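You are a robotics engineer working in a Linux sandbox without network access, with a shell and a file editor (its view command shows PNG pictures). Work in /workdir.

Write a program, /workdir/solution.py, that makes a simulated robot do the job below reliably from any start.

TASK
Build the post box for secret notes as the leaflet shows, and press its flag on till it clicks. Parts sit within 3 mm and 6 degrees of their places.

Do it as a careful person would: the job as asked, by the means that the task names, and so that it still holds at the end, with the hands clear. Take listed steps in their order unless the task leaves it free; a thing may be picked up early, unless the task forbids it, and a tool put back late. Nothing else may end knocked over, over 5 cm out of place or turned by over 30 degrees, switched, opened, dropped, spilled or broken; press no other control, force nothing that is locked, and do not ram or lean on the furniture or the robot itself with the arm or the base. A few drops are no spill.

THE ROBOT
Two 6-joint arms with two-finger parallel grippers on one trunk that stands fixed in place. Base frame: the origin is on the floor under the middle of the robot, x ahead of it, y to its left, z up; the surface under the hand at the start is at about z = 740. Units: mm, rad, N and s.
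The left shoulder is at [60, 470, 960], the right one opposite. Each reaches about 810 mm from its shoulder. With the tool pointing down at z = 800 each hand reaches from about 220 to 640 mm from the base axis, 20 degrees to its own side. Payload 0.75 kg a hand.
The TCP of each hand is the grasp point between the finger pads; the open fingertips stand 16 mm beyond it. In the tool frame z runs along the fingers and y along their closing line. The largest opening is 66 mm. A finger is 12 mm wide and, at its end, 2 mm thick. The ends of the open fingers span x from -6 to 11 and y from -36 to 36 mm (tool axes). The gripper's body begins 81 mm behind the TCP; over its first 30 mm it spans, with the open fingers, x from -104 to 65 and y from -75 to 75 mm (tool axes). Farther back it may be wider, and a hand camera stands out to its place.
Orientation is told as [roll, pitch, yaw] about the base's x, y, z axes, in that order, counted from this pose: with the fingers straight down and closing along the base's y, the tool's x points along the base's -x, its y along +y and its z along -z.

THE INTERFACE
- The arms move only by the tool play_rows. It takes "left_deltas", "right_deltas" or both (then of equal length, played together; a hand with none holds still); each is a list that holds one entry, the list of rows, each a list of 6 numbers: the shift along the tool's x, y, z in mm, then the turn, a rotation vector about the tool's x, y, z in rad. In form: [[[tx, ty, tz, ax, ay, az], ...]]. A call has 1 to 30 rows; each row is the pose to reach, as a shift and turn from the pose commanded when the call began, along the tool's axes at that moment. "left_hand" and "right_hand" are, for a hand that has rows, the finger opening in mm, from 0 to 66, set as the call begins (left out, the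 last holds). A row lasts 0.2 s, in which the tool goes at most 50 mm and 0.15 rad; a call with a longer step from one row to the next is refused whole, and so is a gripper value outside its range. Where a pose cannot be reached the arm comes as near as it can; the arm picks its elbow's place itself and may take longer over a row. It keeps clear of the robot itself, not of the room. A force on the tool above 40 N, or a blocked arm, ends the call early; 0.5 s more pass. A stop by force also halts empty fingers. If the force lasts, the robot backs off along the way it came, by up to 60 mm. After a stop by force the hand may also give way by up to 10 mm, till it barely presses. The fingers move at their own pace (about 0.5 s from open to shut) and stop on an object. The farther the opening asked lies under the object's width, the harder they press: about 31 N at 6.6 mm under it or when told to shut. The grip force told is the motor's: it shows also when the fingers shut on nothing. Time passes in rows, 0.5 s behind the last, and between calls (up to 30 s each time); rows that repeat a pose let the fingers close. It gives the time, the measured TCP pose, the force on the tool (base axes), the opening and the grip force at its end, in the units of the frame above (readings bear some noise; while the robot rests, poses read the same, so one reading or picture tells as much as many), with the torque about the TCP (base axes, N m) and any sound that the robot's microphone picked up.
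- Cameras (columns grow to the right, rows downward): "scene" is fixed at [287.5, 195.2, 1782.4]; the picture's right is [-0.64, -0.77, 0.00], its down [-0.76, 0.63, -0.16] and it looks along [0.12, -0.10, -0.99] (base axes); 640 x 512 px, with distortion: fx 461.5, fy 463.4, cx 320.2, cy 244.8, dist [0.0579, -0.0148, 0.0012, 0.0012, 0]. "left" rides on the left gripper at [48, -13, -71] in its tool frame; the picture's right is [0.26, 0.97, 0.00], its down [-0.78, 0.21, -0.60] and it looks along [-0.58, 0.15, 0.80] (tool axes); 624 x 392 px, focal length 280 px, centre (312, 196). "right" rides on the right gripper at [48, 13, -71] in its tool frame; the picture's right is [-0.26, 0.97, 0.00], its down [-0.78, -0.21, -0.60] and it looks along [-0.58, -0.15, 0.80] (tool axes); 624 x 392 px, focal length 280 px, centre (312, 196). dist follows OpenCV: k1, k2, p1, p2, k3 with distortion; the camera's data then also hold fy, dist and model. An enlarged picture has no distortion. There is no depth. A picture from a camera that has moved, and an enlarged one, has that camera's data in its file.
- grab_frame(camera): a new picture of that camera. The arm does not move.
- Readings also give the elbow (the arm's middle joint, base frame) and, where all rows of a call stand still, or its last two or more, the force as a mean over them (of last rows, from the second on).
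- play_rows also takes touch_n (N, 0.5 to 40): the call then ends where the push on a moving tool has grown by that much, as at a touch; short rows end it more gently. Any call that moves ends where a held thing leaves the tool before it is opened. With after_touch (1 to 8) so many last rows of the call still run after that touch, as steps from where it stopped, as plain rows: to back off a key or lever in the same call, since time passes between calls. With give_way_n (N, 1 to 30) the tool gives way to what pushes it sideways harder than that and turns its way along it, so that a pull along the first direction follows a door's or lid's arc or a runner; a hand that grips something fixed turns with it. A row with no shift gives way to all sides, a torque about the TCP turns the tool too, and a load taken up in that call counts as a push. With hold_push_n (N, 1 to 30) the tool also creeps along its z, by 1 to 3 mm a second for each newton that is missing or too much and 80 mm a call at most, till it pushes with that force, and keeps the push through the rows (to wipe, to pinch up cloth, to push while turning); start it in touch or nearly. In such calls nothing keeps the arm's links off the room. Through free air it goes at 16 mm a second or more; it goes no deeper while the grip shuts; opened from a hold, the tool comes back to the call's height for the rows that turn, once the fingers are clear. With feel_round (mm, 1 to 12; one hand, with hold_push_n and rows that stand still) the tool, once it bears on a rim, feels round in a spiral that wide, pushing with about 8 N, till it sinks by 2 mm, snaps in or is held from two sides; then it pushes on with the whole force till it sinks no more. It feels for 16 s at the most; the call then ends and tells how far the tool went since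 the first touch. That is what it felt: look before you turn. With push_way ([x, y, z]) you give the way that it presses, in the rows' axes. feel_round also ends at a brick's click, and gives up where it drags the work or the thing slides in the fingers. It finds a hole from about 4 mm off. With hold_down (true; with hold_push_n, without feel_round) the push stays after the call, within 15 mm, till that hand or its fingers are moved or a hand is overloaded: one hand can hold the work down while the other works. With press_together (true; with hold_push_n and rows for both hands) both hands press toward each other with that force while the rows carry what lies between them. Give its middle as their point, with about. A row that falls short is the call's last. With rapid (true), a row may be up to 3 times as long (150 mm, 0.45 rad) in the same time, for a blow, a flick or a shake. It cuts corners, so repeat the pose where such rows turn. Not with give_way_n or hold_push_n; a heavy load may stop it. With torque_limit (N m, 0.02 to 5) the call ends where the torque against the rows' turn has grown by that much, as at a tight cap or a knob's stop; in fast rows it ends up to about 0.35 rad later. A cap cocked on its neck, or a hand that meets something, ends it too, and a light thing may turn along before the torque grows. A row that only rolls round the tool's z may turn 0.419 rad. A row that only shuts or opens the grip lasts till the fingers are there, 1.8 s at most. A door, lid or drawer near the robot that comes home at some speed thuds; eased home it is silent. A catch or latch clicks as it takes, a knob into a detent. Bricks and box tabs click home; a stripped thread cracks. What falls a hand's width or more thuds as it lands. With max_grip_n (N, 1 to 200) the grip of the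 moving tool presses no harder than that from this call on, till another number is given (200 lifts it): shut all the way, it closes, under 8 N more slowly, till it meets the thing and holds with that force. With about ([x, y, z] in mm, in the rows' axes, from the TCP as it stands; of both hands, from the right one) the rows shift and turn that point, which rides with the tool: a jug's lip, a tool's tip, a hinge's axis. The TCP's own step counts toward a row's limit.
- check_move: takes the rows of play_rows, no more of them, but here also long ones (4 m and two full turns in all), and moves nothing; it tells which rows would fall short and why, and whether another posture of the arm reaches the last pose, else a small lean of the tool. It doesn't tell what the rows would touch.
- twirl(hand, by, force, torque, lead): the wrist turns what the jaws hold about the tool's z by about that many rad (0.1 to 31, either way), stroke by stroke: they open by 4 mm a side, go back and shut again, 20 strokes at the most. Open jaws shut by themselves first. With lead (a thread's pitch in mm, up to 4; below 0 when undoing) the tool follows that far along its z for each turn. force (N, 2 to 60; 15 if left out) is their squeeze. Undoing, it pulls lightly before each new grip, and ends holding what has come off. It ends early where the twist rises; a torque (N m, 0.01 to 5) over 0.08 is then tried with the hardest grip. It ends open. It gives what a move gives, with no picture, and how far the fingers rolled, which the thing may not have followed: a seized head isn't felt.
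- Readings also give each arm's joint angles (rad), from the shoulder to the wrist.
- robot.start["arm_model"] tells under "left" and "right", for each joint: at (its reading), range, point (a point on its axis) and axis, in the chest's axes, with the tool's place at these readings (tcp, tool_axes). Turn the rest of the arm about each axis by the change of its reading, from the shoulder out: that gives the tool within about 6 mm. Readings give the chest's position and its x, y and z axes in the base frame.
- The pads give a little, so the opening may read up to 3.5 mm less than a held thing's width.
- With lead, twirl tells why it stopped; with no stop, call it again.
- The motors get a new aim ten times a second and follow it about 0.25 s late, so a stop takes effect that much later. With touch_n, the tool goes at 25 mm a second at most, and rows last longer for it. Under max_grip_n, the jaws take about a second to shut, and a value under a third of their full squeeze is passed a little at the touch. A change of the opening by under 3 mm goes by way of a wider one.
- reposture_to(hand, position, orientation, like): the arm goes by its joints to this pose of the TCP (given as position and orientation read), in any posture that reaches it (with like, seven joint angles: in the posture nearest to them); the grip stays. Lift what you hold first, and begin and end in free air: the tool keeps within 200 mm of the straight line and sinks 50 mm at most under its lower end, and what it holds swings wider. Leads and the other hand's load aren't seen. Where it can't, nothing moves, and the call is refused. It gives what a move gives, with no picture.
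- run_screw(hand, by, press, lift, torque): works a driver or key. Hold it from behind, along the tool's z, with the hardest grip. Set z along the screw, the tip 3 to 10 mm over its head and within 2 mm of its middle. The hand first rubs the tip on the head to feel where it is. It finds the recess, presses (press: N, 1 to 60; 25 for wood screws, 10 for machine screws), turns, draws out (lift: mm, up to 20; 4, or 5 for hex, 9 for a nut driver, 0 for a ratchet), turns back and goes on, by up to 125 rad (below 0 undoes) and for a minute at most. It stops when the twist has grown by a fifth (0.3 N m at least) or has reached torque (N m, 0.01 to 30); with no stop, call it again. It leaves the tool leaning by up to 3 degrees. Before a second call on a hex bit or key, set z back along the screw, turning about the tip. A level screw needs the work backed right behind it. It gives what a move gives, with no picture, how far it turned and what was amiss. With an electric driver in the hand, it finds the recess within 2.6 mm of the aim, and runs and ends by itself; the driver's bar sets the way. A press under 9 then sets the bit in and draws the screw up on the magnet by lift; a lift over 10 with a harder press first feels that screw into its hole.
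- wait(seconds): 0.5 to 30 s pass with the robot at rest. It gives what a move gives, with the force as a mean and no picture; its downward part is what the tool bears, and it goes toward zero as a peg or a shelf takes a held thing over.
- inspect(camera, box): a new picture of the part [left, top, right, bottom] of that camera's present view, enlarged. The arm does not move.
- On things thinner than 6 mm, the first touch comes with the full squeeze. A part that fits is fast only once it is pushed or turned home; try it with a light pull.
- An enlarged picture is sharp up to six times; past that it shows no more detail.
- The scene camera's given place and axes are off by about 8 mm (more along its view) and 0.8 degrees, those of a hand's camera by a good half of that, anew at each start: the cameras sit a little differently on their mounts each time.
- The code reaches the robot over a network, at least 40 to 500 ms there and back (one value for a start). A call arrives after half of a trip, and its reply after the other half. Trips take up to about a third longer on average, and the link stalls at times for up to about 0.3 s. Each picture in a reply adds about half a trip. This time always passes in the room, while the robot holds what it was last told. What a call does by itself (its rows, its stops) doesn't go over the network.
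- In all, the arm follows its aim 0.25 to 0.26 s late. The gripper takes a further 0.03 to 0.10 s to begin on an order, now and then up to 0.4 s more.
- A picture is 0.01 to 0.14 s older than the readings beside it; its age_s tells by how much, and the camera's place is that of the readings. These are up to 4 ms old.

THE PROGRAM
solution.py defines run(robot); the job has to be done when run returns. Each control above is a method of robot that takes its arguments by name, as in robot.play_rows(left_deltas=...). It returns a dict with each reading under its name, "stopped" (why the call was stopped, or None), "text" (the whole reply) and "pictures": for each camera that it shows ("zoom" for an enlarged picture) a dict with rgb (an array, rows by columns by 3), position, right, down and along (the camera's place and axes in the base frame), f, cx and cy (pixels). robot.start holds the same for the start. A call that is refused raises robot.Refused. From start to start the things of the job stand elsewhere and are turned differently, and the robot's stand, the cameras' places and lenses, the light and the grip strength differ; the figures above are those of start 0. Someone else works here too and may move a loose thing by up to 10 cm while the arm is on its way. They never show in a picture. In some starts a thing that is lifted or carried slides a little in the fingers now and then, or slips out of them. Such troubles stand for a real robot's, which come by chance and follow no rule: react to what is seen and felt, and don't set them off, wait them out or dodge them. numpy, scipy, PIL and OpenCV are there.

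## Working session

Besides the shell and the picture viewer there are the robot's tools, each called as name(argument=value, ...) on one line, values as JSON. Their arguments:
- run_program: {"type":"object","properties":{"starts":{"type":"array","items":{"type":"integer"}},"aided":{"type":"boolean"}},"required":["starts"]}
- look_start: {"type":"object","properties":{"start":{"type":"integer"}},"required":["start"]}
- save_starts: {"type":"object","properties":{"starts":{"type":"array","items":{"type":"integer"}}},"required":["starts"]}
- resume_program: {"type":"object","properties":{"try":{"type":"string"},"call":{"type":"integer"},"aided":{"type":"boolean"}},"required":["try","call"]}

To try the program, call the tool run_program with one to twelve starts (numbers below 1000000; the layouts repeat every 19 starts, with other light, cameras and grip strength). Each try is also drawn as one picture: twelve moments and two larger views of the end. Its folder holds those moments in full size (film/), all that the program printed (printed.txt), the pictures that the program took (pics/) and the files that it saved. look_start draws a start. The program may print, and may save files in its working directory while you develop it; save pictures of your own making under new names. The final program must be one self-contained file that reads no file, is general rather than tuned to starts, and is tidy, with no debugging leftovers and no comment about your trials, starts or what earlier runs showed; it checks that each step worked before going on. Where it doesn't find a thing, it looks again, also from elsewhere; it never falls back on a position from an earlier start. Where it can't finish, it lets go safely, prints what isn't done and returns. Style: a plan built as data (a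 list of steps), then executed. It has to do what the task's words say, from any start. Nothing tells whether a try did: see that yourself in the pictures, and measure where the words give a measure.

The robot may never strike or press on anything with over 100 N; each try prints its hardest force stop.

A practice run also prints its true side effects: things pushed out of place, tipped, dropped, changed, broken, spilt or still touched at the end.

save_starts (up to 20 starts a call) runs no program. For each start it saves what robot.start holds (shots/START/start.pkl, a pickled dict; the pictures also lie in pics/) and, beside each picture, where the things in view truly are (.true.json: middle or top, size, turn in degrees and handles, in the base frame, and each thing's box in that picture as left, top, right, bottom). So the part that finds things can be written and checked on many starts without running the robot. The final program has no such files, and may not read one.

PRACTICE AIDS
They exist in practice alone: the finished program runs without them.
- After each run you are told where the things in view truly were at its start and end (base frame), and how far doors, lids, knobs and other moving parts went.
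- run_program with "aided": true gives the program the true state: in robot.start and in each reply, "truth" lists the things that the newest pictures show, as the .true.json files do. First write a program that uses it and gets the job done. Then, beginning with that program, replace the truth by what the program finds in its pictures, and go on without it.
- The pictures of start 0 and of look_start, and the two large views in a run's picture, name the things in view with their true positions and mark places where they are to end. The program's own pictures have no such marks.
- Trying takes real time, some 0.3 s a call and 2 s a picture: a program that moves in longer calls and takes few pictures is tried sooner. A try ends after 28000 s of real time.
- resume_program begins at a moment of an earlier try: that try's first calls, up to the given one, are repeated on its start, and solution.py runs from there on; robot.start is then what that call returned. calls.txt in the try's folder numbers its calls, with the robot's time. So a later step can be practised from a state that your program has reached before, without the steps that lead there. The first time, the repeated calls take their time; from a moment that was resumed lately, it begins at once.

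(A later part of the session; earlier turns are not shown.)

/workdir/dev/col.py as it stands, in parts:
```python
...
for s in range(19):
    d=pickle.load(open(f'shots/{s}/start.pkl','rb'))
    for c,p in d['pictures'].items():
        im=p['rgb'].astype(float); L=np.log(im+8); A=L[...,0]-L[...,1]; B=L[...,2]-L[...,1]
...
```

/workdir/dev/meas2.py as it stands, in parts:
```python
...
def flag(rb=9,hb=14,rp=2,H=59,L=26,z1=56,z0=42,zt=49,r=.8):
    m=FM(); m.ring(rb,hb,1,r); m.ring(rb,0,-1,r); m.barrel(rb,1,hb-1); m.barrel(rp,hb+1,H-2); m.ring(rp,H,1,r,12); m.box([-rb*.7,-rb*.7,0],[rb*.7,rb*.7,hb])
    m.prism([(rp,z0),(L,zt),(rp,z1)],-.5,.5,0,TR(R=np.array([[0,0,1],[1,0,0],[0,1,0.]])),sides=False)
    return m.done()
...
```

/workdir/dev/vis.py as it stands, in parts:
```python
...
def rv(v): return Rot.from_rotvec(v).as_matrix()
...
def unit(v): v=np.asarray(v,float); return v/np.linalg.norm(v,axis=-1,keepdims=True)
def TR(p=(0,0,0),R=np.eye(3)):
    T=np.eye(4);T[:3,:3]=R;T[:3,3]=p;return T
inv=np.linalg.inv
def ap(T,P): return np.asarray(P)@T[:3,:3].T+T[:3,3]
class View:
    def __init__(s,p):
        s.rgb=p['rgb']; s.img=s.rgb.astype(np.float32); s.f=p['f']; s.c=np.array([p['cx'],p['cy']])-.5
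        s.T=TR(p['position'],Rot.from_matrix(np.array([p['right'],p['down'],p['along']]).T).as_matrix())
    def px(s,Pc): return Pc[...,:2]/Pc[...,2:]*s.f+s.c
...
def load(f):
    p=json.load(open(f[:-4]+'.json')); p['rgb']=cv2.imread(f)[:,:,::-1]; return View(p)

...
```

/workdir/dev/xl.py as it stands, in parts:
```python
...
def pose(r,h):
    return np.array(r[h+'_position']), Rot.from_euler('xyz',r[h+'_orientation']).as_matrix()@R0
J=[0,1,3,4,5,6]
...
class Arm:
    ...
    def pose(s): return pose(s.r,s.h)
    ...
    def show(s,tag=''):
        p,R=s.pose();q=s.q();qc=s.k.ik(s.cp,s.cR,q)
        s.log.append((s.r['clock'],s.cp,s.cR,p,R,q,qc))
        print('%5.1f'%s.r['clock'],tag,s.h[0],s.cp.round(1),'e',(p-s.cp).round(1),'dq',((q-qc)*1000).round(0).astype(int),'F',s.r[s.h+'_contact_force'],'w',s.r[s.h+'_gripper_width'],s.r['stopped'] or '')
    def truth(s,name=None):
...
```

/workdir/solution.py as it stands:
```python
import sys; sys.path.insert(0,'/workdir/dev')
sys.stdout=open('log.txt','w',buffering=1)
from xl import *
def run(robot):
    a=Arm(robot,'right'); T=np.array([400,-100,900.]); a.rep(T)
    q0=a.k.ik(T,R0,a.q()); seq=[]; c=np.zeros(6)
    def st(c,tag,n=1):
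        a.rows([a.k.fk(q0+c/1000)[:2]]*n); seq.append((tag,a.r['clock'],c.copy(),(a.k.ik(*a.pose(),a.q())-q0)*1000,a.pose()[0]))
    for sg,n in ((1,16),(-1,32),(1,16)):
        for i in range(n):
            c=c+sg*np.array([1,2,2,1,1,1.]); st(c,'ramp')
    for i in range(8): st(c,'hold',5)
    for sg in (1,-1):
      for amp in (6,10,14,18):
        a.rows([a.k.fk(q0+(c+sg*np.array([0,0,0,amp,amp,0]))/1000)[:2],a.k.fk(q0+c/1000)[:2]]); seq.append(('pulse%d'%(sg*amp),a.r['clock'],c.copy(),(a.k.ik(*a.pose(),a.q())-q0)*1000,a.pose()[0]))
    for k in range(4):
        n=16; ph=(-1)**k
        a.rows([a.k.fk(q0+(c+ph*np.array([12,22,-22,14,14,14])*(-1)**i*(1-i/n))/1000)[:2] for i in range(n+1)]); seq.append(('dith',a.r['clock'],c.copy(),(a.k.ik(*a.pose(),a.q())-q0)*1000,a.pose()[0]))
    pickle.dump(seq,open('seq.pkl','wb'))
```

View /workdir/dev/a.png

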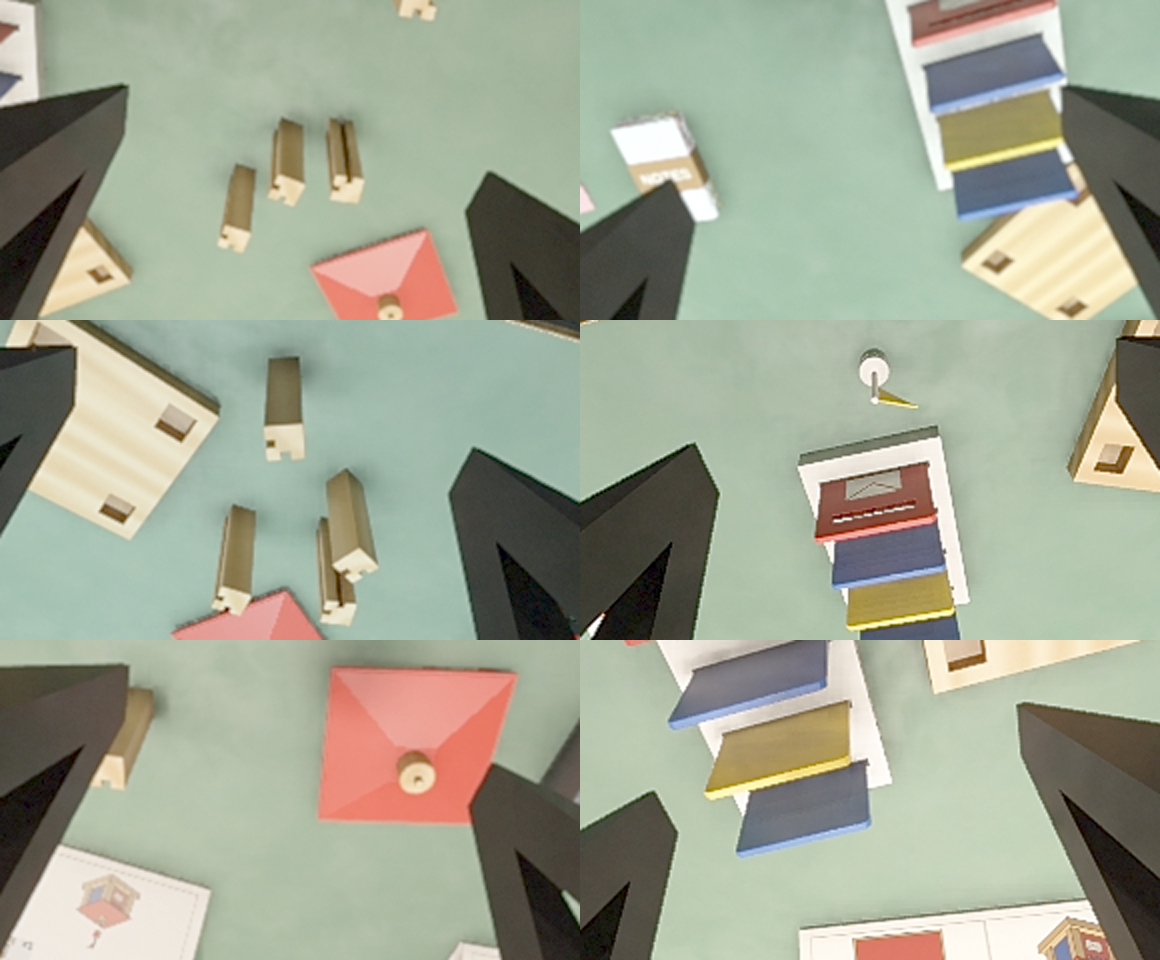

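```bash
cd /workdir; cat > dev/fing.py <<'E'
import sys; sys.path.insert(0,'/workdir/dev')
from vis import *
import pickle, xl
from scipy.optimize import least_squares
np.set_printoptions(precision=2,suppress=True,linewidth=200)
def tips(im):
    """per finger: 3 point sets along the silhouette (outer edge, tip, inner edge)"""
    g=im.astype(np.float32).max(2); out=[]
    m=(g<58).astype(np.uint8); m=cv2.morphologyEx(m,cv2.MORPH_OPEN,np.ones((3,3)))
    for sg,seed in ((-1,None),(1,None)):
        mm=m.copy()
        if sg<0: mm[:,312:]=0
        else: mm[:,:312]=0
        cs=cv2.findContours(mm,cv2.RETR_EXTERNAL,cv2.CHAIN_APPROX_NONE)[0]; c=max(cs,key=cv2.contourArea)
        P=cv2.approxPolyDP(c,2.5,True)[:,0].astype(float)
        i=np.argmin(np.where((np.abs(P[:,0]-312)<150)&(P[:,1]>60),P[:,1]+np.abs(P[:,0]-312)*.8,1e9))
        Q=[P[(i+k*(-1 if sg<0 else 1))%len(P)] for k in (-1,0,1,2)]
        if not(12<np.linalg.norm(Q[1]-Q[2])<40 and np.linalg.norm(Q[0]-Q[1])>40 and np.linalg.norm(Q[3]-Q[2])>40): return None
        Q[0]=Q[1]+unit(Q[0]-Q[1])*40; Q[3]=Q[2]+unit(Q[3]-Q[2])*40
        L=[]
        for a,b in zip(Q,Q[1:]):
            uv=a+(b-a)*np.linspace(.2,.8,6)[:,None]; t=unit(b-a); n=np.tile([-t[1],t[0]],(6,1))
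            k=np.arange(-5,5.01,.25); X=(uv[:,None]+k[None,:,None]*n[:,None]).astype(np.float32)
            pr=cv2.remap(g,X[...,0],X[...,1],cv2.INTER_LINEAR); d=np.abs(gaussian_filter1d(pr,4,axis=1,order=1))
            L.append(uv+k[d.argmax(1)][:,None]*n)
        out.append(L)
    return out
data=[];nom={}
for s in range(19):
    d=pickle.load(open(f'shots/{s}/start.pkl','rb'))
    for h in ('left','right'):
        v=View(d['pictures'][h]); nom.setdefault(h,[]).append(inv(TR(*xl.pose(d,h)))@v.T); t=tips(v.rgb)
        if t: data.append((h,(s,h),66,t))
for f,h,w in (('004_start6/pics/046_right','right',20),('006_start6/pics/010_left','left',40),('008_start6/pics/025_right','right',40),('004_start6/pics/043_right','right',66),('006_start6/pics/008_left','left',66)):
    t=tips(load('runs/'+f+'.png').rgb); print(f,t is not None)
    if t: data.append((h,(6,h),w,t))
for h in nom: nom[h]=TR(np.mean(nom[h],0)[:3,3],Rot.from_matrix(np.array(nom[h])[:,:3,:3]).mean().as_matrix()); print(nom[h].round(4).tolist())
keys=sorted({d[1] for d in data}); print(len(data),len(keys))
def f(x):
    C1,C2=x[:3],x[3:6]; E=[C1+[x[6],x[7],-15],C1,C2,C2+[x[8],x[9],-15]]; o=[]
    for h,key,w,t in data:
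        m=x[10:].reshape(-1,6)[keys.index(key)]; C=inv(TR(nom[h][:3,3]+m[:3],rv(m[3:]/100)@nom[h][:3,:3]))
        for sg,L in zip((-1,1),t):
            Q=ap(C,(np.array(E)+[0,w/2,0])*[1,sg,1]); uv=Q[:,:2]/Q[:,2:]*280.4+[311.5,195.5]
            for a,b,P in zip(uv,uv[1:],L):
                tt=unit(b-a); o.append((P-a)@[-tt[1],tt[0]]/.4)
    m=x[10:].reshape(-1,6)
    return np.r_[np.concatenate(o),(m[:,:3]/2.5).ravel(),(m[:,3:]/.5).ravel()]
r=least_squares(f,np.r_[5,2,16,-5,0,16,3,4,-3,0,np.zeros(6*len(keys))],loss='soft_l1',max_nfev=30)
print(r.x[:10],np.median(np.abs(r.fun))*.4); m=r.x[10:].reshape(-1,6); print(m.std(0),np.abs(m).max(0)); print([(k,m[keys.index(k)]) for k in ((6,'left'),(6,'right'))])
E
python3 dev/fing.py
```

```text
004_start6/pics/046_right False
006_start6/pics/010_left False
008_start6/pics/025_right False
004_start6/pics/043_right False
006_start6/pics/008_left False
[[0.2557, -0.7757, -0.5769, 48.1699], [0.9667, 0.2051, 0.1527, -12.8916], [-0.0001, -0.5968, 0.8024, -71.0132], [0.0, 0.0, 0.0, 1.0]]
[[-0.2565, -0.7756, -0.5768, 47.9123], [0.9666, -0.2058, -0.153, 12.7741], [-0.0001, -0.5967, 0.8024, -70.7725], [0.0, 0.0, 0.0, 1.0]]
16 16
[14.45 -6.45  0.43  6.54 -6.71 -0.1   2.99  6.65 -5.05  1.27] 0.09547989678504977
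[2.38 3.59 2.71 0.23 0.11 0.28] [5.23 6.74 5.8  0.54 0.2  0.79]Traceback (most recent call last):
  File "/workdir/dev/fing.py", line 50, in <module>
    print(r.x[:10],np.median(np.abs(r.fun))*.4); m=r.x[10:].reshape(-1,6); print(m.std(0),np.abs(m).max(0)); print([(k,m[keys.index(k)]) for k in ((6,'left'),(6,'right'))])
                                                                                                                         ~~~~~~~~~~^^^
ValueError: (6, 'right') is not in list
```

```bash
mkdir -p /workdir/dev/src; cd /workdir/dev/src; cat > 10_geometry.py <<'E'
"""Builds the note post box: base, four posts, four walls, roof and flag.

Every part is located by fitting its edges in the pictures. One hand carries a
part while the other hand's camera watches it go in. Units: mm, rad, N, s.
"""
import itertools

import cv2
import numpy as np
from numpy.linalg import inv, norm
from scipy.ndimage import gaussian_filter1d
from scipy.optimize import least_squares
from scipy.spatial.transform import Rotation

TABLE = 740.0
UP = np.array([0.0, 0.0, 1.0])
DOWNWARD = np.diag([-1.0, 1.0, -1.0])  # tool axes at orientation [0, 0, 0]
QUARTER = np.pi / 2


class Trouble(Exception):
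    """A step did not work out."""


# ---------------------------------------------------------------- geometry

def unit(v):
    v = np.asarray(v, float)
    return v / np.maximum(norm(v, axis=-1, keepdims=True), 1e-12)


def skew(v):
    return np.array([[0, -v[2], v[1]], [v[2], 0, -v[0]], [-v[1], v[0], 0.0]])


def turn(vector):
    """The rotation matrix of a rotation vector."""
    angle = max(float(np.sqrt(np.dot(vector, vector))), 1e-12)
    k = skew(np.asarray(vector) / angle)
    return np.eye(3) + np.sin(angle) * k + (1 - np.cos(angle)) * k @ k


def rotvec(rotation):
    return Rotation.from_matrix(rotation).as_rotvec()


def pose(position=(0, 0, 0), rotation=np.eye(3)):
    result = np.eye(4)
    result[:3, :3], result[:3, 3] = rotation, position
    return result


def upright(x, y, yaw, z=TABLE):
    return pose((x, y, z), turn(UP * yaw))


def yaw_of(frame):
    return np.arctan2(frame[1, 0] - frame[0, 1], frame[0, 0] + frame[1, 1])


def tilt_of(frame):
    return np.arccos(np.clip(frame[2, 2], -1, 1))


def wrap(angle, period=2 * np.pi):
    return (angle + period / 2) % period - period / 2


def apply(frame, points):
    return np.asarray(points, float) @ frame[:3, :3].T + frame[:3, 3]


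def shifted(frame, offset):
    return pose(frame[:3, 3] + offset, frame[:3, :3])


def nudged(frame, twist):
    """The frame moved by a shift and a turn about its own origin, in base axes."""
    return pose(frame[:3, 3] + twist[:3], turn(twist[3:]) @ frame[:3, :3])


def difference(frame, other):
    """The twist that takes the other frame to this one."""
    return np.r_[frame[:3, 3] - other[:3, 3], rotvec(frame[:3, :3] @ other[:3, :3].T)]


def about(point, vector):
    """A turn about a point."""
    rotation = turn(vector)
    return pose(point - rotation @ point, rotation)


def rectangle(half_x, half_y, x=0.0, y=0.0):
    return [(x - half_x, y - half_y), (x + half_x, y - half_y),
            (x + half_x, y + half_y), (x - half_x, y + half_y)]


def grid(*axes):
    return np.array(list(itertools.product(*axes)), float)

E
cat > 20_shapes.py <<'E'

# ---------------------------------------------------------------- the parts

WOOD, RED, BLUE, YELLOW, WHITE, BLACK, GREEN = range(7)
ON_EDGE = np.array([[0, 0, 1.0], [1, 0, 0], [0, 1, 0]])  # stands a drawn outline up in the y-z plane


class Shape:
    """Sample points on a part's edges, and the boxes that fill it."""

    def __init__(self, colour):
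        self.colour = colour
        self.samples, self.boxes, self.edges = [], [], 0

    def edge(self, start, end, face_a, face_b, radius=0.0, colour=None):
        """An edge between two faces; with no faces, one flank of a cylinder."""
        start, end = np.array(start, float), np.array(end, float)
        length = norm(end - start)
        margin = min(1.5 / length, 0.35)
        for share in np.linspace(margin, 1 - margin, int(np.clip(length / 3, 2, 20))):
            self.samples.append(np.r_[start + (end - start) * share, (end - start) / length, face_a, face_b,
                                      radius, self.colour if colour is None else colour, self.edges])
        self.edges += 1

    def prism(self, outline, low, high, radius=0.0, axes=np.eye(3), ends=(-1, 1), sides=True, colour=None):
        corners = np.c_[np.array(outline, float), np.zeros(len(outline))]
        along = unit(np.roll(corners, -1, 0) - corners)
        outward = np.cross(along, UP)
        for i, j in zip(range(len(corners)), np.roll(range(len(corners)), -1)):
            edges = [(corners[i] + UP * z, corners[j] + UP * z, UP * end, outward[i])
                     for end, z in ((-1, low), (1, high)) if end in ends]
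            if sides and np.cross(along[i], along[j])[2] > 0:
                edges.append((corners[j] + UP * low, corners[j] + UP * high, outward[i], outward[j]))
            for edge in edges:
                self.edge(*(np.array(edge) @ axes.T), radius, colour)

    def cylinder(self, size, low, high, radius, ends=(-1, 1), colour=None):
        colour = self.colour if colour is None else colour
        count = 28 if size > 5 else 12
        for end in ends:
            for i in range(count):
                out = turn(UP * 2 * np.pi * i / count)[:, 0]
                self.samples.append(np.r_[out * size + UP * (high if end > 0 else low), np.cross(UP, out),
                                          UP * end, out, radius, colour, self.edges + 4 * i // count])
            self.edges += 4
        for flank in (-size, size):
            self.edge(UP * low, UP * high, 0 * UP, 0 * UP, flank, colour)
        for x, y in ((0.92, 0.38), (0.71, 0.71), (0.38, 0.92)):
            self.box((-x * size, -y * size, low), (x * size, y * size, high))

    def box(self, low, high):
        self.boxes.append((low, high))

    def finish(self):
        table = np.array(self.samples)
        self.points, self.tangents, self.face_a, self.face_b = (table[:, i:i + 3] for i in (0, 3, 6, 9))
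        self.radii, self.colours, self.edge_of = table[:, 12], table[:, 13].astype(int), table[:, 14].astype(int)
        self.boxes = np.array(self.boxes, float).reshape(-1, 2, 3)
        low, high = self.points.min(0), self.points.max(0)
        self.corners = grid(*zip(low, high))
        self.middle = (low + high) / 2
        return self

    def outline(self, eye):
        """The edge points as seen from the eye: place, whether it shows, whether
        it is a silhouette, and the direction away from the part."""
        sight = unit(eye - self.points)
        a, b = (self.face_a * sight).sum(1), (self.face_b * sight).sum(1)
        flank = ~self.face_a.any(1)
        bisector = self.face_a + self.face_b
        away = unit(np.cross(self.tangents, sight))
        away *= np.sign(np.where(flank, self.radii, (away * bisector).sum(1)))[:, None]
        silhouette = flank | (a * b < 0)
        core = self.points - bisector * (self.radii / (1 + (self.face_a * self.face_b).sum(1)))[:, None]
        points = core + np.abs(self.radii)[:, None] * np.where(silhouette[:, None], away, unit(bisector))
        shows = (flank | (np.maximum(a, b) > 0.08)) & ~self.hides(points, eye, -0.45)
        return points, shows, silhouette, away

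    def hides(self, points, eye, margin):
        """Which of the points this shape covers from the eye."""
        rays = (eye - points)[:, None]
        rays = np.where(np.abs(rays) < 1e-9, 1e-9, rays)
        near = (self.boxes[:, 0] - margin - points[:, None]) / rays
        far = (self.boxes[:, 1] + margin - points[:, None]) / rays
        enter, leave = np.minimum(near, far).max(2), np.maximum(near, far).min(2)
        return ((enter < leave) & (leave * norm(rays, axis=2) > 1.5) & (enter < 1)).any(1)

    def distance(self, points):
        """How far each point is from the solid."""
        beyond = np.maximum(self.boxes[:, 0] - points[:, None], points[:, None] - self.boxes[:, 1])
        return norm(np.maximum(beyond, 0), axis=2).min(1)


# Each part's origin is the middle of its underside.
BASE_TOP, SOCKET_FLOOR, SOCKET_PLACE, SOCKET_HALF = 20.0, 6.0, 42.0, 10.3
POST_HEIGHT, WALL_HEIGHT, PLUG_HEIGHT, KNOB_TOP, PEG_TOP = 90.0, 75.0, 6.0, 41.0, 50.0
RACK_SLOTS = ((-57.0, RED), (-19.0, BLUE), (19.0, YELLOW), (57.0, BLUE))


def base_shape():
    shape = Shape(WOOD)
    shape.prism(rectangle(62, 62), 0, BASE_TOP)
    inner, outer = SOCKET_PLACE - SOCKET_HALF, SOCKET_PLACE + SOCKET_HALF
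    for x, y in rectangle(SOCKET_PLACE, SOCKET_PLACE):
        shape.prism(rectangle(SOCKET_HALF, SOCKET_HALF, x, y)[::-1], SOCKET_FLOOR, BASE_TOP, ends=(1,), sides=False)
    for low, high in ((-62, -outer), (-inner, inner), (outer, 62)):
        shape.box((low, -62, 0), (high, 62, BASE_TOP))
        shape.box((-62, low, 0), (62, high, BASE_TOP))
    return shape.finish()


def post_shape():
    """A post with its grooves facing +x and +y."""
    shape, g = Shape(WOOD), 2.3
    shape.prism([(-10, -10), (10, -10), (10, -g), (5, -g), (5, g), (10, g), (10, 10), (g, 10), (g, 5), (-g, 5),
                 (-g, 10), (-10, 10)], 0, POST_HEIGHT, 0.9)
    for low, high in (((-10, -10), (10, -g)), ((-10, -10), (-g, 10)), ((-10, -10), (5, 5)), ((g, g), (10, 10))):
        shape.box((*low, 0), (*high, POST_HEIGHT))
    return shape.finish()


def wall_shape(colour):
    """A wall in the y-z plane; the slotted one shows its envelope toward -x."""
    shape, w, h, c = Shape(colour), 36.5, WALL_HEIGHT, 3.0
    shape.prism([(c - w, 0), (w - c, 0), (w, c), (w, h - c), (w - c, h), (c - w, h), (-w, h - c), (-w, c)],
                -2, 2, 0.2, ON_EDGE, sides=False)
    shape.box((-2, -w, c), (2, w, h - c))
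    shape.box((-2, c - w, 0), (2, w - c, h))
    return shape.finish()


def rack_shape():
    shape = Shape(WHITE)
    shape.prism(rectangle(75, 48), 0, 18)
    shape.box((-75, -48, 0), (75, 48, 18))
    return shape.finish()


def roof_shape():
    shape, a, b = Shape(RED), 39.0, 31.0
    shape.prism(rectangle(58, 58), PLUG_HEIGHT, PLUG_HEIGHT + 4, 0.8)
    shape.box((-58, -58, PLUG_HEIGHT), (58, 58, PLUG_HEIGHT + 4))
    for half, top in ((45, 14), (32, 18), (18, 22)):
        shape.box((-half, -half, PLUG_HEIGHT), (half, half, top))
    shape.box((-a, -b, 0), (a, b, PLUG_HEIGHT))
    shape.box((-b, -a, 0), (b, a, PLUG_HEIGHT))
    shape.cylinder(11, 24, KNOB_TOP, 0.8, colour=WOOD)
    shape.cylinder(3, KNOB_TOP, PEG_TOP, 1.0, ends=(1,), colour=WOOD)
    return shape.finish()


def flag_shape():
    """The flag with its pennant toward +y."""
    shape = Shape(WHITE)
    shape.cylinder(9, 0, 16, 0.8)
    shape.cylinder(2, 16, 55, 0, ends=())
    shape.prism([(2, 40), (26, 48), (2, 56)], -0.5, 0.5, 0, ON_EDGE, sides=False, colour=YELLOW)
    shape.box((-0.5, 0, 44), (0.5, 14, 52))
    return shape.finish()


FINGERTIP = np.array([(8.5, 7.5, 1.0), (5.5, 0.5, 16.0), (-4.5, 0.0, 16.0), (-9.5, 1.0, 1.0)])


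def finger_shape(opening):
    """The outline of both fingertips as the hand's own camera sees it, in tool axes."""
    shape = Shape(BLACK)
    for side in (-1, 1):
        corners = (FINGERTIP + (0, opening / 2, 0)) * (1, side, 1)
        inside = corners.mean(0) + (0, 3 * side, -5)
        for start, end in zip(corners, corners[1:]):
            sight = unit(np.array([48, 0, -71]) - start)
            away = unit(np.cross(end - start, sight))
            away *= np.sign(away @ (start - inside))
            for offset in (0.0, 0.5):
                shape.edge(start + unit(end - start) * offset, end, unit(away + sight), unit(away - sight))
    return shape.finish()


SHAPES = {"base": base_shape(), "post": post_shape(), "rack": rack_shape(), "roof": roof_shape(),
          "flag": flag_shape(), "red wall": wall_shape(RED), "blue wall": wall_shape(BLUE),
          "yellow wall": wall_shape(YELLOW)}


class Body:
    """Something with a pose in the base frame: a part or a camera."""

    def __init__(self, kind, frame, shape=None):
        self.kind, self.frame = kind, frame
        self.shape = shape or SHAPES.get(kind)
        self.seat = None  # once built in: its pose on the base

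    @property
    def position(self):
        return self.frame[:3, 3]

    @property
    def middle(self):
        return apply(self.frame, self.shape.middle)

    @property
    def corners(self):
        return apply(self.frame, self.shape.corners)

E
cat > 30_vision.py <<'E'

# ---------------------------------------------------------------- seeing

def chroma(rgb):
    logs = np.log(rgb + 8.0)
    return logs[..., 0] - logs[..., 1], logs[..., 2] - logs[..., 1]


def colour_cast(rgb):
    """How a camera tints its pictures, judged by the green table."""
    a, b = chroma(rgb.astype(np.float32))
    table = (a < -0.07) & (b < -0.05) & (a + b < -0.2) & (rgb[..., 1] > 60)
    if table.mean() < 0.03:
        return np.array([0.01, -0.06])
    return np.array([np.median(a[table]) + 0.22, np.median(b[table]) + 0.15])


class View:
    """A picture without distortion, and the camera that took it."""

    def __init__(self, picture, camera, cast):
        self.camera, self.f = camera, picture["f"]
        self.centre = np.array([picture["cx"], picture["cy"]]) - 0.5
        self.rgb = picture["rgb"].astype(np.float32)
        self.size = np.array(self.rgb.shape[1::-1])
        smooth = cv2.GaussianBlur(self.rgb, (0, 0), 0.8)
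        a, b = chroma(smooth)
        a, b, light = a - cast[0], b - cast[1], smooth.max(2)
        hue, strength = np.degrees(np.arctan2(-b, a)), np.hypot(a, b)
        robot = (light < 24) | ((light < 62) & (strength < 0.27))
        self.masks = np.array([
            (hue > 28) & (hue < 108) & (strength > 0.14) & ~robot,
            (np.abs(hue) < 28) & (strength > 0.3) & ~robot,
            (hue > -165) & (hue < -60) & (strength > 0.15) & ~robot,
            (hue > 66) & (hue < 112) & (strength > 0.42) & ~robot,
            (strength < 0.2) & (light > 62),
            robot,
            ((hue > 112) | (hue < -165)) & (strength > 0.12) & ~robot])
        thick = cv2.morphologyEx(robot.astype(np.uint8), cv2.MORPH_OPEN, np.ones((5, 5), np.uint8))
        self.covered = cv2.dilate(thick, np.ones((7, 7), np.uint8)) > 0
        self.edge_maps = {}

    def project(self, points):
        local = apply(inv(self.camera.frame), points)
        return local[..., :2] / np.maximum(local[..., 2:], 1.0) * self.f + self.centre

    def ray(self, pixels):
        flat = (np.asarray(pixels, float) - self.centre) / self.f
        return unit(np.concatenate([flat, np.ones_like(flat[..., :1])], -1)) @ self.camera.frame[:3, :3].T

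    def at_height(self, pixels, z):
        ray = self.ray(pixels)
        return self.camera.position + ray * (z - self.camera.position[2]) / np.minimum(ray[..., 2:], -1e-3)

    def scale(self, point):
        """Pixels to the millimetre at a point."""
        return self.f / max(apply(inv(self.camera.frame), point)[2], 1.0)

    def inside(self, pixels, margin=3):
        return ((pixels > margin) & (pixels < self.size - 1 - margin)).all(-1)

    def index(self, pixels):
        whole = np.clip(np.round(pixels), 0, self.size - 1).astype(int)
        return whole[..., 1], whole[..., 0]

    def sample(self, pixels):
        pixels = pixels.astype(np.float32)
        return cv2.remap(self.rgb, pixels[..., 0], pixels[..., 1], cv2.INTER_LINEAR, borderMode=cv2.BORDER_REPLICATE)

    def edge_map(self, colour, step):
        """For eight directions, how much each spot of the picture shrunk by step
        looks like an edge beside this colour."""
        if (colour, step) not in self.edge_maps:
            def shrink(image):
                return cv2.resize(image.astype(np.float32), None, fx=1 / step, fy=1 / step,
                                  interpolation=cv2.INTER_AREA)
            logs = cv2.GaussianBlur(np.log(shrink(self.rgb) + 25), (0, 0), 1.1)
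            gx, gy = cv2.Sobel(logs, -1, 1, 0) / 8, cv2.Sobel(logs, -1, 0, 1) / 8
            near = cv2.dilate(shrink(self.masks[colour]), np.ones((3, 3), np.uint8))
            unknown = (shrink(self.covered) > 0.5) & (colour != BLACK)
            maps = []
            for angle in np.arange(8) * np.pi / 8:
                c, s = np.cos(angle), np.sin(angle)
                across, along = norm(gx * c + gy * s, axis=2), norm(gy * c - gx * s, axis=2)
                maps.append(np.where(unknown, 0.3, near * (0.15 + 0.85 * np.clip((across - along) / 0.07, 0, 1))))
            self.edge_maps[colour, step] = np.array(maps, np.float32)
        return self.edge_maps[colour, step]


class Contour:
    """The edge points of a body that should show in a view."""

    def __init__(self, view, body, others=(), frame=None):
        frame = body.frame if frame is None else frame
        shape, eye = body.shape, view.camera.position
        points, shows, silhouette, away = shape.outline(apply(inv(frame), eye))
        world = apply(frame, points)
        for other in others:
            if other is not body and shows.any():
                back = inv(other.frame)
                shows[shows] = ~other.shape.hides(apply(back, world[shows]), apply(back, eye), 0.3)
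        pixels = view.project(world)
        along = view.project(apply(frame, points + 0.1 * shape.tangents)) - pixels
        shows &= norm(along, axis=1) > 0.02 * view.scale(world.mean(0))
        normals = unit(along[:, ::-1] * (1, -1))
        normals *= np.where(((view.project(apply(frame, points + 0.1 * away)) - pixels) * normals).sum(1) < 0,
                            -1, 1)[:, None]
        self.points, self.pixels, self.normals = points[shows], pixels[shows], normals[shows]
        self.silhouette, self.colours, self.edges = silhouette[shows], shape.colours[shows], shape.edge_of[shows]


class Match:
    """Where the picture's edges lie beside a body's contour, within reach pixels."""

    def __init__(self, view, body, others, reach):
        self.view, self.body = view, body
        contour = Contour(view, body, others)
        free = view.inside(contour.pixels)
        if body.shape.colour != BLACK:
            free &= ~view.covered[view.index(contour.pixels)]
        self.expected = int(free.sum())
        pixels, normals = contour.pixels[free], contour.normals[free]
        offsets, found = self.search(pixels, normals, contour.colours[free], contour.silhouette[free], reach)
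        self.points, self.normals = contour.points[free][found], normals[found]
        self.targets = (pixels + offsets[:, None] * normals)[found]
        self.offsets, self.edges = offsets[found], contour.edges[free][found]
        self.scale = view.scale(body.middle)

    def search(self, pixels, normals, colours, silhouette, reach):
        view, rows = self.view, np.arange(len(pixels))
        if not len(pixels):
            return np.zeros(0), np.zeros(0, bool)
        steps = np.arange(-np.ceil(reach) - 4, np.ceil(reach) + 4.1, 0.5)
        line = pixels[:, None] + steps[None, :, None] * normals[:, None]
        along = (normals[:, ::-1] * (1, -1))[:, None]
        profile = sum(view.sample(line + k * along) for k in (-1.5, -0.5, 0.5, 1.5)) / 4
        slope = 2 * norm(gaussian_filter1d(profile, 1.6, axis=1, order=1), axis=2)
        contrast = slope / (gaussian_filter1d(profile.mean(2), 2.5, axis=1) + 25)
        own = view.masks[(colours[:, None], *view.index(line))]
        inner = np.roll(own, 3, 1) | np.roll(own, 5, 1)
        outer = np.roll(own, -3, 1) | np.roll(own, -5, 1)
        peak = (slope >= np.roll(slope, 1, 1)) & (slope > np.roll(slope, -1, 1)) & (np.abs(steps) <= reach)
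        peak &= (inner | (outer & ~silhouette[:, None])) & (contrast > 0.022)
        if self.body.shape.colour != BLACK:
            peak &= ~view.covered[view.index(line)]
        merit = peak * np.minimum(contrast, 0.25) ** 0.7 * np.exp(-(steps / reach) ** 2)
        best = np.clip(merit.argmax(1), 1, len(steps) - 2)
        a, b, c = slope[rows, best - 1], slope[rows, best], slope[rows, best + 1]
        fraction = np.clip(0.5 * (a - c) / np.minimum(a - 2 * b + c, -1e-9), -0.5, 0.5)
        return steps[best] + 0.5 * fraction, merit[rows, best] > 0

    @property
    def agreeing(self):
        return int((np.abs(self.offsets) < 0.7 + 0.15 * self.scale).sum())


class Prior:
    """What is known of a body's pose beforehand: in the base frame, or on an anchor body.
    The spreads of shift and turn are along the body's own axes."""

    def __init__(self, body, shift, twist, anchor=None, frame=None):
        self.body, self.anchor = body, anchor
        self.frame = frame if frame is not None else inv(anchor.frame) @ body.frame if anchor else body.frame
        self.spread = np.r_[np.ones(3) * shift, np.ones(3) * twist]


def standing(body, shift=20.0, twist=0.3):
    """The prior of a thing that stands on the table."""
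    return Prior(body, (shift, shift, 0.1), (0.001, 0.001, twist),
                 frame=upright(*body.position[:2], yaw_of(body.frame)))


class Fit:
    """Moves the bodies and cameras that have priors till the bodies' edges lie on the pictures' edges."""

    def __init__(self, views, bodies, priors, others=(), reaches=(6, 4, 3, 2, 2)):
        self.free = list(dict.fromkeys(prior.body for prior in priors))
        others = list(dict.fromkeys([*bodies, *others]))
        for reach in reaches:
            self.matches = [Match(view, body, others, reach) for view in views for body in bodies]
            for _ in range(2):
                self.step(priors, reach)
        self.matches = [Match(view, body, others, 3) for view in views for body in bodies]

    def columns(self, body):
        start = 6 * self.free.index(body)
        return slice(start, start + 6)

    def step(self, priors, reach):
        size = 6 * len(self.free)
        blocks, errors = [], []
        for match in self.matches:
            view, body = match.view, match.body
            world = apply(body.frame, match.points)
            local = apply(inv(view.camera.frame), world)
            error = ((view.project(world) - match.targets) * match.normals).sum(1)
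            slope = np.c_[match.normals, -(match.normals * local[:, :2]).sum(1) / local[:, 2]]
            slope = (slope * view.f / local[:, 2:]) @ view.camera.frame[:3, :3].T
            block = np.zeros((len(error), size))
            for mover, sign in ((body, 1), (view.camera, -1)):
                if mover in self.free:
                    block[:, self.columns(mover)] = sign * np.c_[slope, np.cross(world - mover.position, slope)]
            noise = 0.5 + 0.15 * match.scale
            weight = 1 / noise / np.sqrt(1 + (error / max(0.3 * reach, 0.4 * noise)) ** 2) ** 1.5
            blocks.append(block * weight[:, None])
            errors.append(error * weight)
        for prior in priors:
            wanted = prior.anchor.frame @ prior.frame if prior.anchor else prior.frame
            weight = np.kron(np.eye(2), wanted[:3, :3].T) / prior.spread[:, None]
            block = np.zeros((6, size))
            block[:, self.columns(prior.body)] = weight
            if prior.anchor in self.free:
                carry = np.eye(6)
                carry[:3, 3:] = -skew(wanted[:3, 3] - prior.anchor.position)
                block[:, self.columns(prior.anchor)] = -weight @ carry
            blocks.append(block)
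            errors.append(weight @ difference(prior.body.frame, wanted))
        system = np.vstack(blocks)
        self.covariance = inv(system.T @ system)
        change = -self.covariance @ system.T @ np.concatenate(errors)
        for body in self.free:
            body.frame = nudged(body.frame, change[self.columns(body)])

    def support(self, body=None, camera=None):
        """The share of the expected edge points that the pictures bear out."""
        chosen = [m for m in self.matches if body in (None, m.body) and camera in (None, m.view.camera)]
        return sum(m.agreeing for m in chosen) / (sum(m.expected for m in chosen) + 8)


def slide(view, contours, reach):
    """The shift in pixels, up to reach, that lays contours best on the picture's edges, and its merit."""
    step = int(np.clip(round(reach / 22), 1, 4))
    span = int(reach / step) + 1
    total, count = np.zeros((2 * span + 1, 2 * span + 1), np.float32), 0
    for contour in contours:
        directions = np.round(np.arctan2(contour.normals[:, 1], contour.normals[:, 0]) * 8 / np.pi).astype(int) % 8
        spots = np.round((contour.pixels + 0.5) / step - 0.5).astype(int)
        for (x, y), direction, colour in zip(spots, directions, contour.colours):
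            layer = view.edge_map(colour, step)[direction]
            left, top = max(x - span, 0), max(y - span, 0)
            right, bottom = min(x + span + 1, layer.shape[1]), min(y + span + 1, layer.shape[0])
            if left < right and top < bottom:
                total[top - y + span:bottom - y + span, left - x + span:right - x + span] += \
                    layer[top:bottom, left:right] - 0.3
                count += 1
    offsets = np.arange(-span, span + 1)
    total = total / max(count, 20) - 0.04 * (offsets[:, None] ** 2 + offsets ** 2) / span ** 2
    y, x = np.unravel_index(total.argmax(), total.shape)
    return np.array([offsets[x], offsets[y]]) * step, float(total[y, x])


def aim_camera(view, bodies, others, reach, rolls=(0.0,), ranges=(0.0,)):
    """Turns the view's camera so that the bodies fall on their pictures, up to reach mm away."""
    camera, first = view.camera, view.camera.frame
    middle = np.mean([body.middle for body in bodies], 0)
    sight, best = middle - camera.position, None
    for roll, farther in itertools.product(rolls, ranges):
        camera.frame = nudged(first, np.r_[-sight * farther, unit(sight) * roll])
        shift, merit = slide(view, [Contour(view, body, others) for body in bodies], reach * view.scale(middle))
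        if best is None or merit > best[0]:
            seen = view.ray(view.project(middle) + shift)
            best = merit, nudged(camera.frame, np.r_[0, 0, 0, np.cross(seen, unit(middle - camera.position))])
    camera.frame = best[1]


def place_body(view, body, others, guesses, reach, level=False):
    """Each guessed pose slid, up to reach mm, onto the body's picture; the best come first.
    With level it slides at its height, else across the line of sight."""
    ranked = []
    for guess in guesses:
        middle = apply(guess, body.shape.middle)
        shift, merit = slide(view, [Contour(view, body, others, guess)], reach * view.scale(middle))
        pixel = view.project(middle) + shift
        moved = view.at_height(pixel, middle[2]) if level else \
            view.camera.position + view.ray(pixel) * norm(middle - view.camera.position)
        ranked.append((merit, shifted(guess, moved - middle)))
    return [frame for _, frame in sorted(ranked, key=lambda entry: -entry[0])]

E
cd /workdir; cat > dev/build.py <<'E'
import glob,sys
src=''.join(open(f).read() for f in sorted(glob.glob('/workdir/dev/src/[0-9]*.py')))
open('/workdir/dev/sol.py','w').write(src)
extra=''.join('\n'+open(f).read() for f in sys.argv[1:] if f!='-')
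if sys.argv[1:]!=['-']: open('/workdir/solution.py','w').write(src.rstrip('\n')+'\n'+extra)
E
cat > dev/dbg.py <<'E'
import json,pickle,os,sys
np.set_printoptions(precision=2,suppress=True,linewidth=220)
def cam_of(p): return Body('camera',pose(p['position'],Rotation.from_matrix(np.array([p['right'],p['down'],p['along']]).T).as_matrix()))
def loadpic(f):
    p=json.load(open(f[:-4]+'.json')); p['rgb']=cv2.imread(f)[:,:,::-1]; return p
def overlay(view,matches,label=''):
    im=np.ascontiguousarray(view.rgb[:,:,::-1].astype(np.uint8))
    for m in matches:
        if m.view is not view: continue
        c=Contour(view,m.body,[x.body for x in matches])
        for p in c.pixels:
            if view.inside(p): cv2.circle(im,tuple(int(x) for x in np.round(p*8)),6,(255,0,255),-1,cv2.LINE_AA,3)
        if len(m.points):
            for p,o in zip(view.project(apply(m.body.frame,m.points)),m.offsets):
                if abs(o)<.7+.15*m.scale: cv2.circle(im,tuple(int(x) for x in np.round(p*8)),7,(255,255,0),-1,cv2.LINE_AA,3)
    cv2.putText(im,label,(4,im.shape[0]-6),0,.45,(0,255,255),1)
    return im
def hcat(ims):
    h=max(i.shape[0] for i in ims); return np.hstack([np.pad(i,((0,h-i.shape[0]),(0,0),(0,0))) for i in ims])
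def vcat(ims):
    w=max(i.shape[1] for i in ims); return np.vstack([np.pad(i,((0,0),(0,w-i.shape[1]),(0,0))) for i in ims])
def tile(ims,n): return vcat([hcat(ims[i:i+n]) for i in range(0,len(ims),n)])
E
cat > dev/fing2.py <<'E'
import sys; sys.path.insert(0,'/workdir/dev')
import sol; from sol import *
exec(open('/workdir/dev/dbg.py').read())
def tool(d,h): return pose(d[h+'_position'],Rotation.from_euler('xyz',d[h+'_orientation']).as_matrix()@DOWNWARD)
items=[];nom={}
for s in range(19):
    d=pickle.load(open(f'shots/{s}/start.pkl','rb'))
    for h in ('left','right'):
        p=d['pictures'][h]; nom.setdefault(h,[]).append(inv(tool(d,h))@cam_of(p).frame); items.append(((s,h),d[h+'_gripper_width'],p))
for h in nom: nom[h]=pose(np.mean(nom[h],0)[:3,3],Rotation.from_matrix(np.array(nom[h])[:,:3,:3]).mean().as_matrix())
for f,h,w in (('004_start6/pics/046_right','right',20),('006_start6/pics/010_left','left',40),('008_start6/pics/025_right','right',40),('008_start6/pics/032_right','right',24.1),('004_start6/pics/043_right','right',66.2),('006_start6/pics/008_left','left',66.1)):
    items.append(((6,h),w,loadpic('runs/'+f+'.png')))
keys=sorted({i[0] for i in items})
for it in range(3):
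    obs=[];ims=[];mm={}
    for key,w,p in items:
        cam=Body('camera',nom[key[1]].copy()); v=View(p,cam,np.array([.01,-.06])); b=Body('fingers',np.eye(4),finger_shape(w)); pr=Prior(cam,3.,.005)
        aim_camera(v,[b],[],11,(0,),(-.06,-.03,0,.03,.06))
        F=Fit([v],[b],[pr],reaches=(5,4,3,2)); m=F.matches[0]; mm[key]=difference(cam.frame,nom[key[1]])
        if it==2: print(key,w,round(F.support(),2),mm[key][:3],end=' | '); ims.append(overlay(v,F.matches)[80:260,170:460])
        if F.support()>.4: obs.append((key,w,m))
    def f(x):
        E=x[:12].reshape(4,3); o=[]
        for key,w,m in obs:
            t=x[12:].reshape(-1,6)[keys.index(key)]; C=inv(nudged(nom[key[1]],np.r_[t[:3],t[3:]/100])); e=m.edges//2
            sg=np.where(e<3,-1,1); S=np.c_[sg*0+1,sg,sg*0+1]
            a=apply(C,(E[e%3]+[0,w/2,0])*S); b=apply(C,(E[e%3+1]+[0,w/2,0])*S); a=a[:,:2]/a[:,2:]*280.4+[311.5,195.5]; b=b[:,:2]/b[:,2:]*280.4+[311.5,195.5]
            tt=unit(b-a); o.append(((m.targets-a)*tt[:,::-1]*(1,-1)).sum(1)/.5)
        t=x[12:].reshape(-1,6)
        return np.r_[np.concatenate(o),(t[:,:3]/3).ravel(),(t[:,3:]/.4).ravel(),(E[[0,3],2]-1)*10]
    r=least_squares(f,np.r_[sol.FINGERTIP.ravel(),np.ravel([mm[k]*[1,1,1,100,100,100] for k in keys])],loss='soft_l1',max_nfev=12)
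    sol.FINGERTIP[:]=r.x[:12].reshape(4,3); print('\n',len(obs),sol.FINGERTIP.round(2).tolist(),np.median(np.abs(r.fun))*.5, r.x[12:].reshape(-1,6).std(0))
cv2.imwrite('dev/a.png',tile(ims[-12:],4))
E
python3 dev/build.py -; python3 dev/fing2.py
```

```text
 39 [[10.28, 8.5, 1.0], [7.42, 0.36, 16.87], [-2.52, 0.03, 16.25], [-8.13, 1.58, 1.0]] 0.09304638762441919 [3.05 3.07 3.01 0.26 0.2  0.54]

 42 [[10.23, 8.75, 1.0], [6.74, 0.93, 18.3], [-3.34, 0.62, 17.61], [-9.25, 2.23, 1.0]] 0.1035315494578044 [3.09 3.49 3.72 0.44 0.17 0.53]
(0, 'left') 66.1 0.41 [ 1.79 -5.87  5.5 ] | (0, 'right') 65.9 0.81 [2.29 0.36 5.09] | (1, 'left') 66.1 0.84 [-5.54 -0.78 -0.43] | (1, 'right') 66.1 0.88 [-2.15 -2.07  3.51] | (2, 'left') 66.2 0.33 [5.02 0.8  7.82] | (2, 'right') 66.0 0.8 [-1.43  2.67  1.4 ] | (3, 'left') 66.0 0.86 [ 5.09 -2.4  -4.89] | (3, 'right') 66.0 0.75 [ 4.51  0.37 -1.78] | (4, 'left') 65.9 0.88 [ 1.6   1.96 -0.24] | (4, 'right') 66.1 0.88 [-3.87 -4.95 -2.58] | (5, 'left') 65.7 0.88 [-5.1   2.78  1.66] | (5, 'right') 66.2 0.48 [-3.51 -5.54 -1.53] | (6, 'left') 66.1 0.55 [ 0.28  0.78 -2.42] | (6, 'right') 66.2 0.72 [-2.77 -0.02  2.76] | (7, 'left') 66.0 0.7 [-7.5  -2.62 -1.22] | (7, 'right') 66.0 0.67 [-3.59 -3.63  0.95] | (8, 'left') 65.9 0.88 [ 1.99 -0.31 -2.24] | (8, 'right') 66.2 0.77 [-1.29  8.36  0.24] | (9, 'left') 65.7 0.47 [-3.81 -2.98 -4.35] | (9, 'right') 65.8 0.64 [ 0.72  5.32 -2.85] | (10, 'left') 66.1 0.59 [ 2.18 -1.01  1.6 ] | (10, 'right') 66.1 0.66 [ 4.13 -3.91  3.62] | (11, 'left') 66.2 0.55 [1.59 1.41 7.97] | (11, 'right') 66.0 0.78 [-0.15  4.67 -2.55] | (12, 'left') 66.0 0.88 [-1.7   3.64 -4.29] | (12, 'right') 65.8 0.88 [ 1.86 -2.06 -5.74] | (13, 'left') 66.3 0.84 [ 3.59 -6.49 -4.7 ] | (13, 'right') 66.0 0.78 [-0.59 -1.43 -0.47] | (14, 'left') 66.3 0.88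 [-0.37 -0.53  2.29] | (14, 'right') 65.9 0.81 [ 0.61 -4.16  0.47] | (15, 'left') 65.9 0.75 [-4.39  1.67  3.53] | (15, 'right') 65.8 0.84 [ 0.89 -1.98 -4.63] | (16, 'left') 66.2 0.84 [-0.74 -3.07  1.6 ] | (16, 'right') 65.9 0.88 [ 1.08  2.88 -0.52] | (17, 'left') 65.9 0.45 [3.1  3.45 4.1 ] | (17, 'right') 66.2 0.84 [ 2.7   3.95 -2.75] | (18, 'left') 66.1 0.88 [1.43 2.06 5.14] | (18, 'right') 65.9 0.52 [-0.21  2.59  4.71] | (6, 'right') 20 0.45 [-0.87  0.34 -1.74] | (6, 'left') 40 0.39 [-1.78  2.61  4.61] | (6, 'right') 40 0.86 [-2.26  0.1   1.44] | (6, 'right') 24.1 0.3 [-0.63 -1.7  -0.35] | (6, 'right') 66.2 0.45 [-1.96  0.11  2.63] | (6, 'left') 66.1 0.58 [-0.51  1.87  0.01] | 
 41 [[10.3, 8.45, 1.0], [7.27, 0.47, 17.12], [-2.68, 0.17, 16.49], [-8.38, 1.77, 1.0]] 0.1057262225779434 [3.02 3.43 3.48 0.32 0.18 0.61]
```

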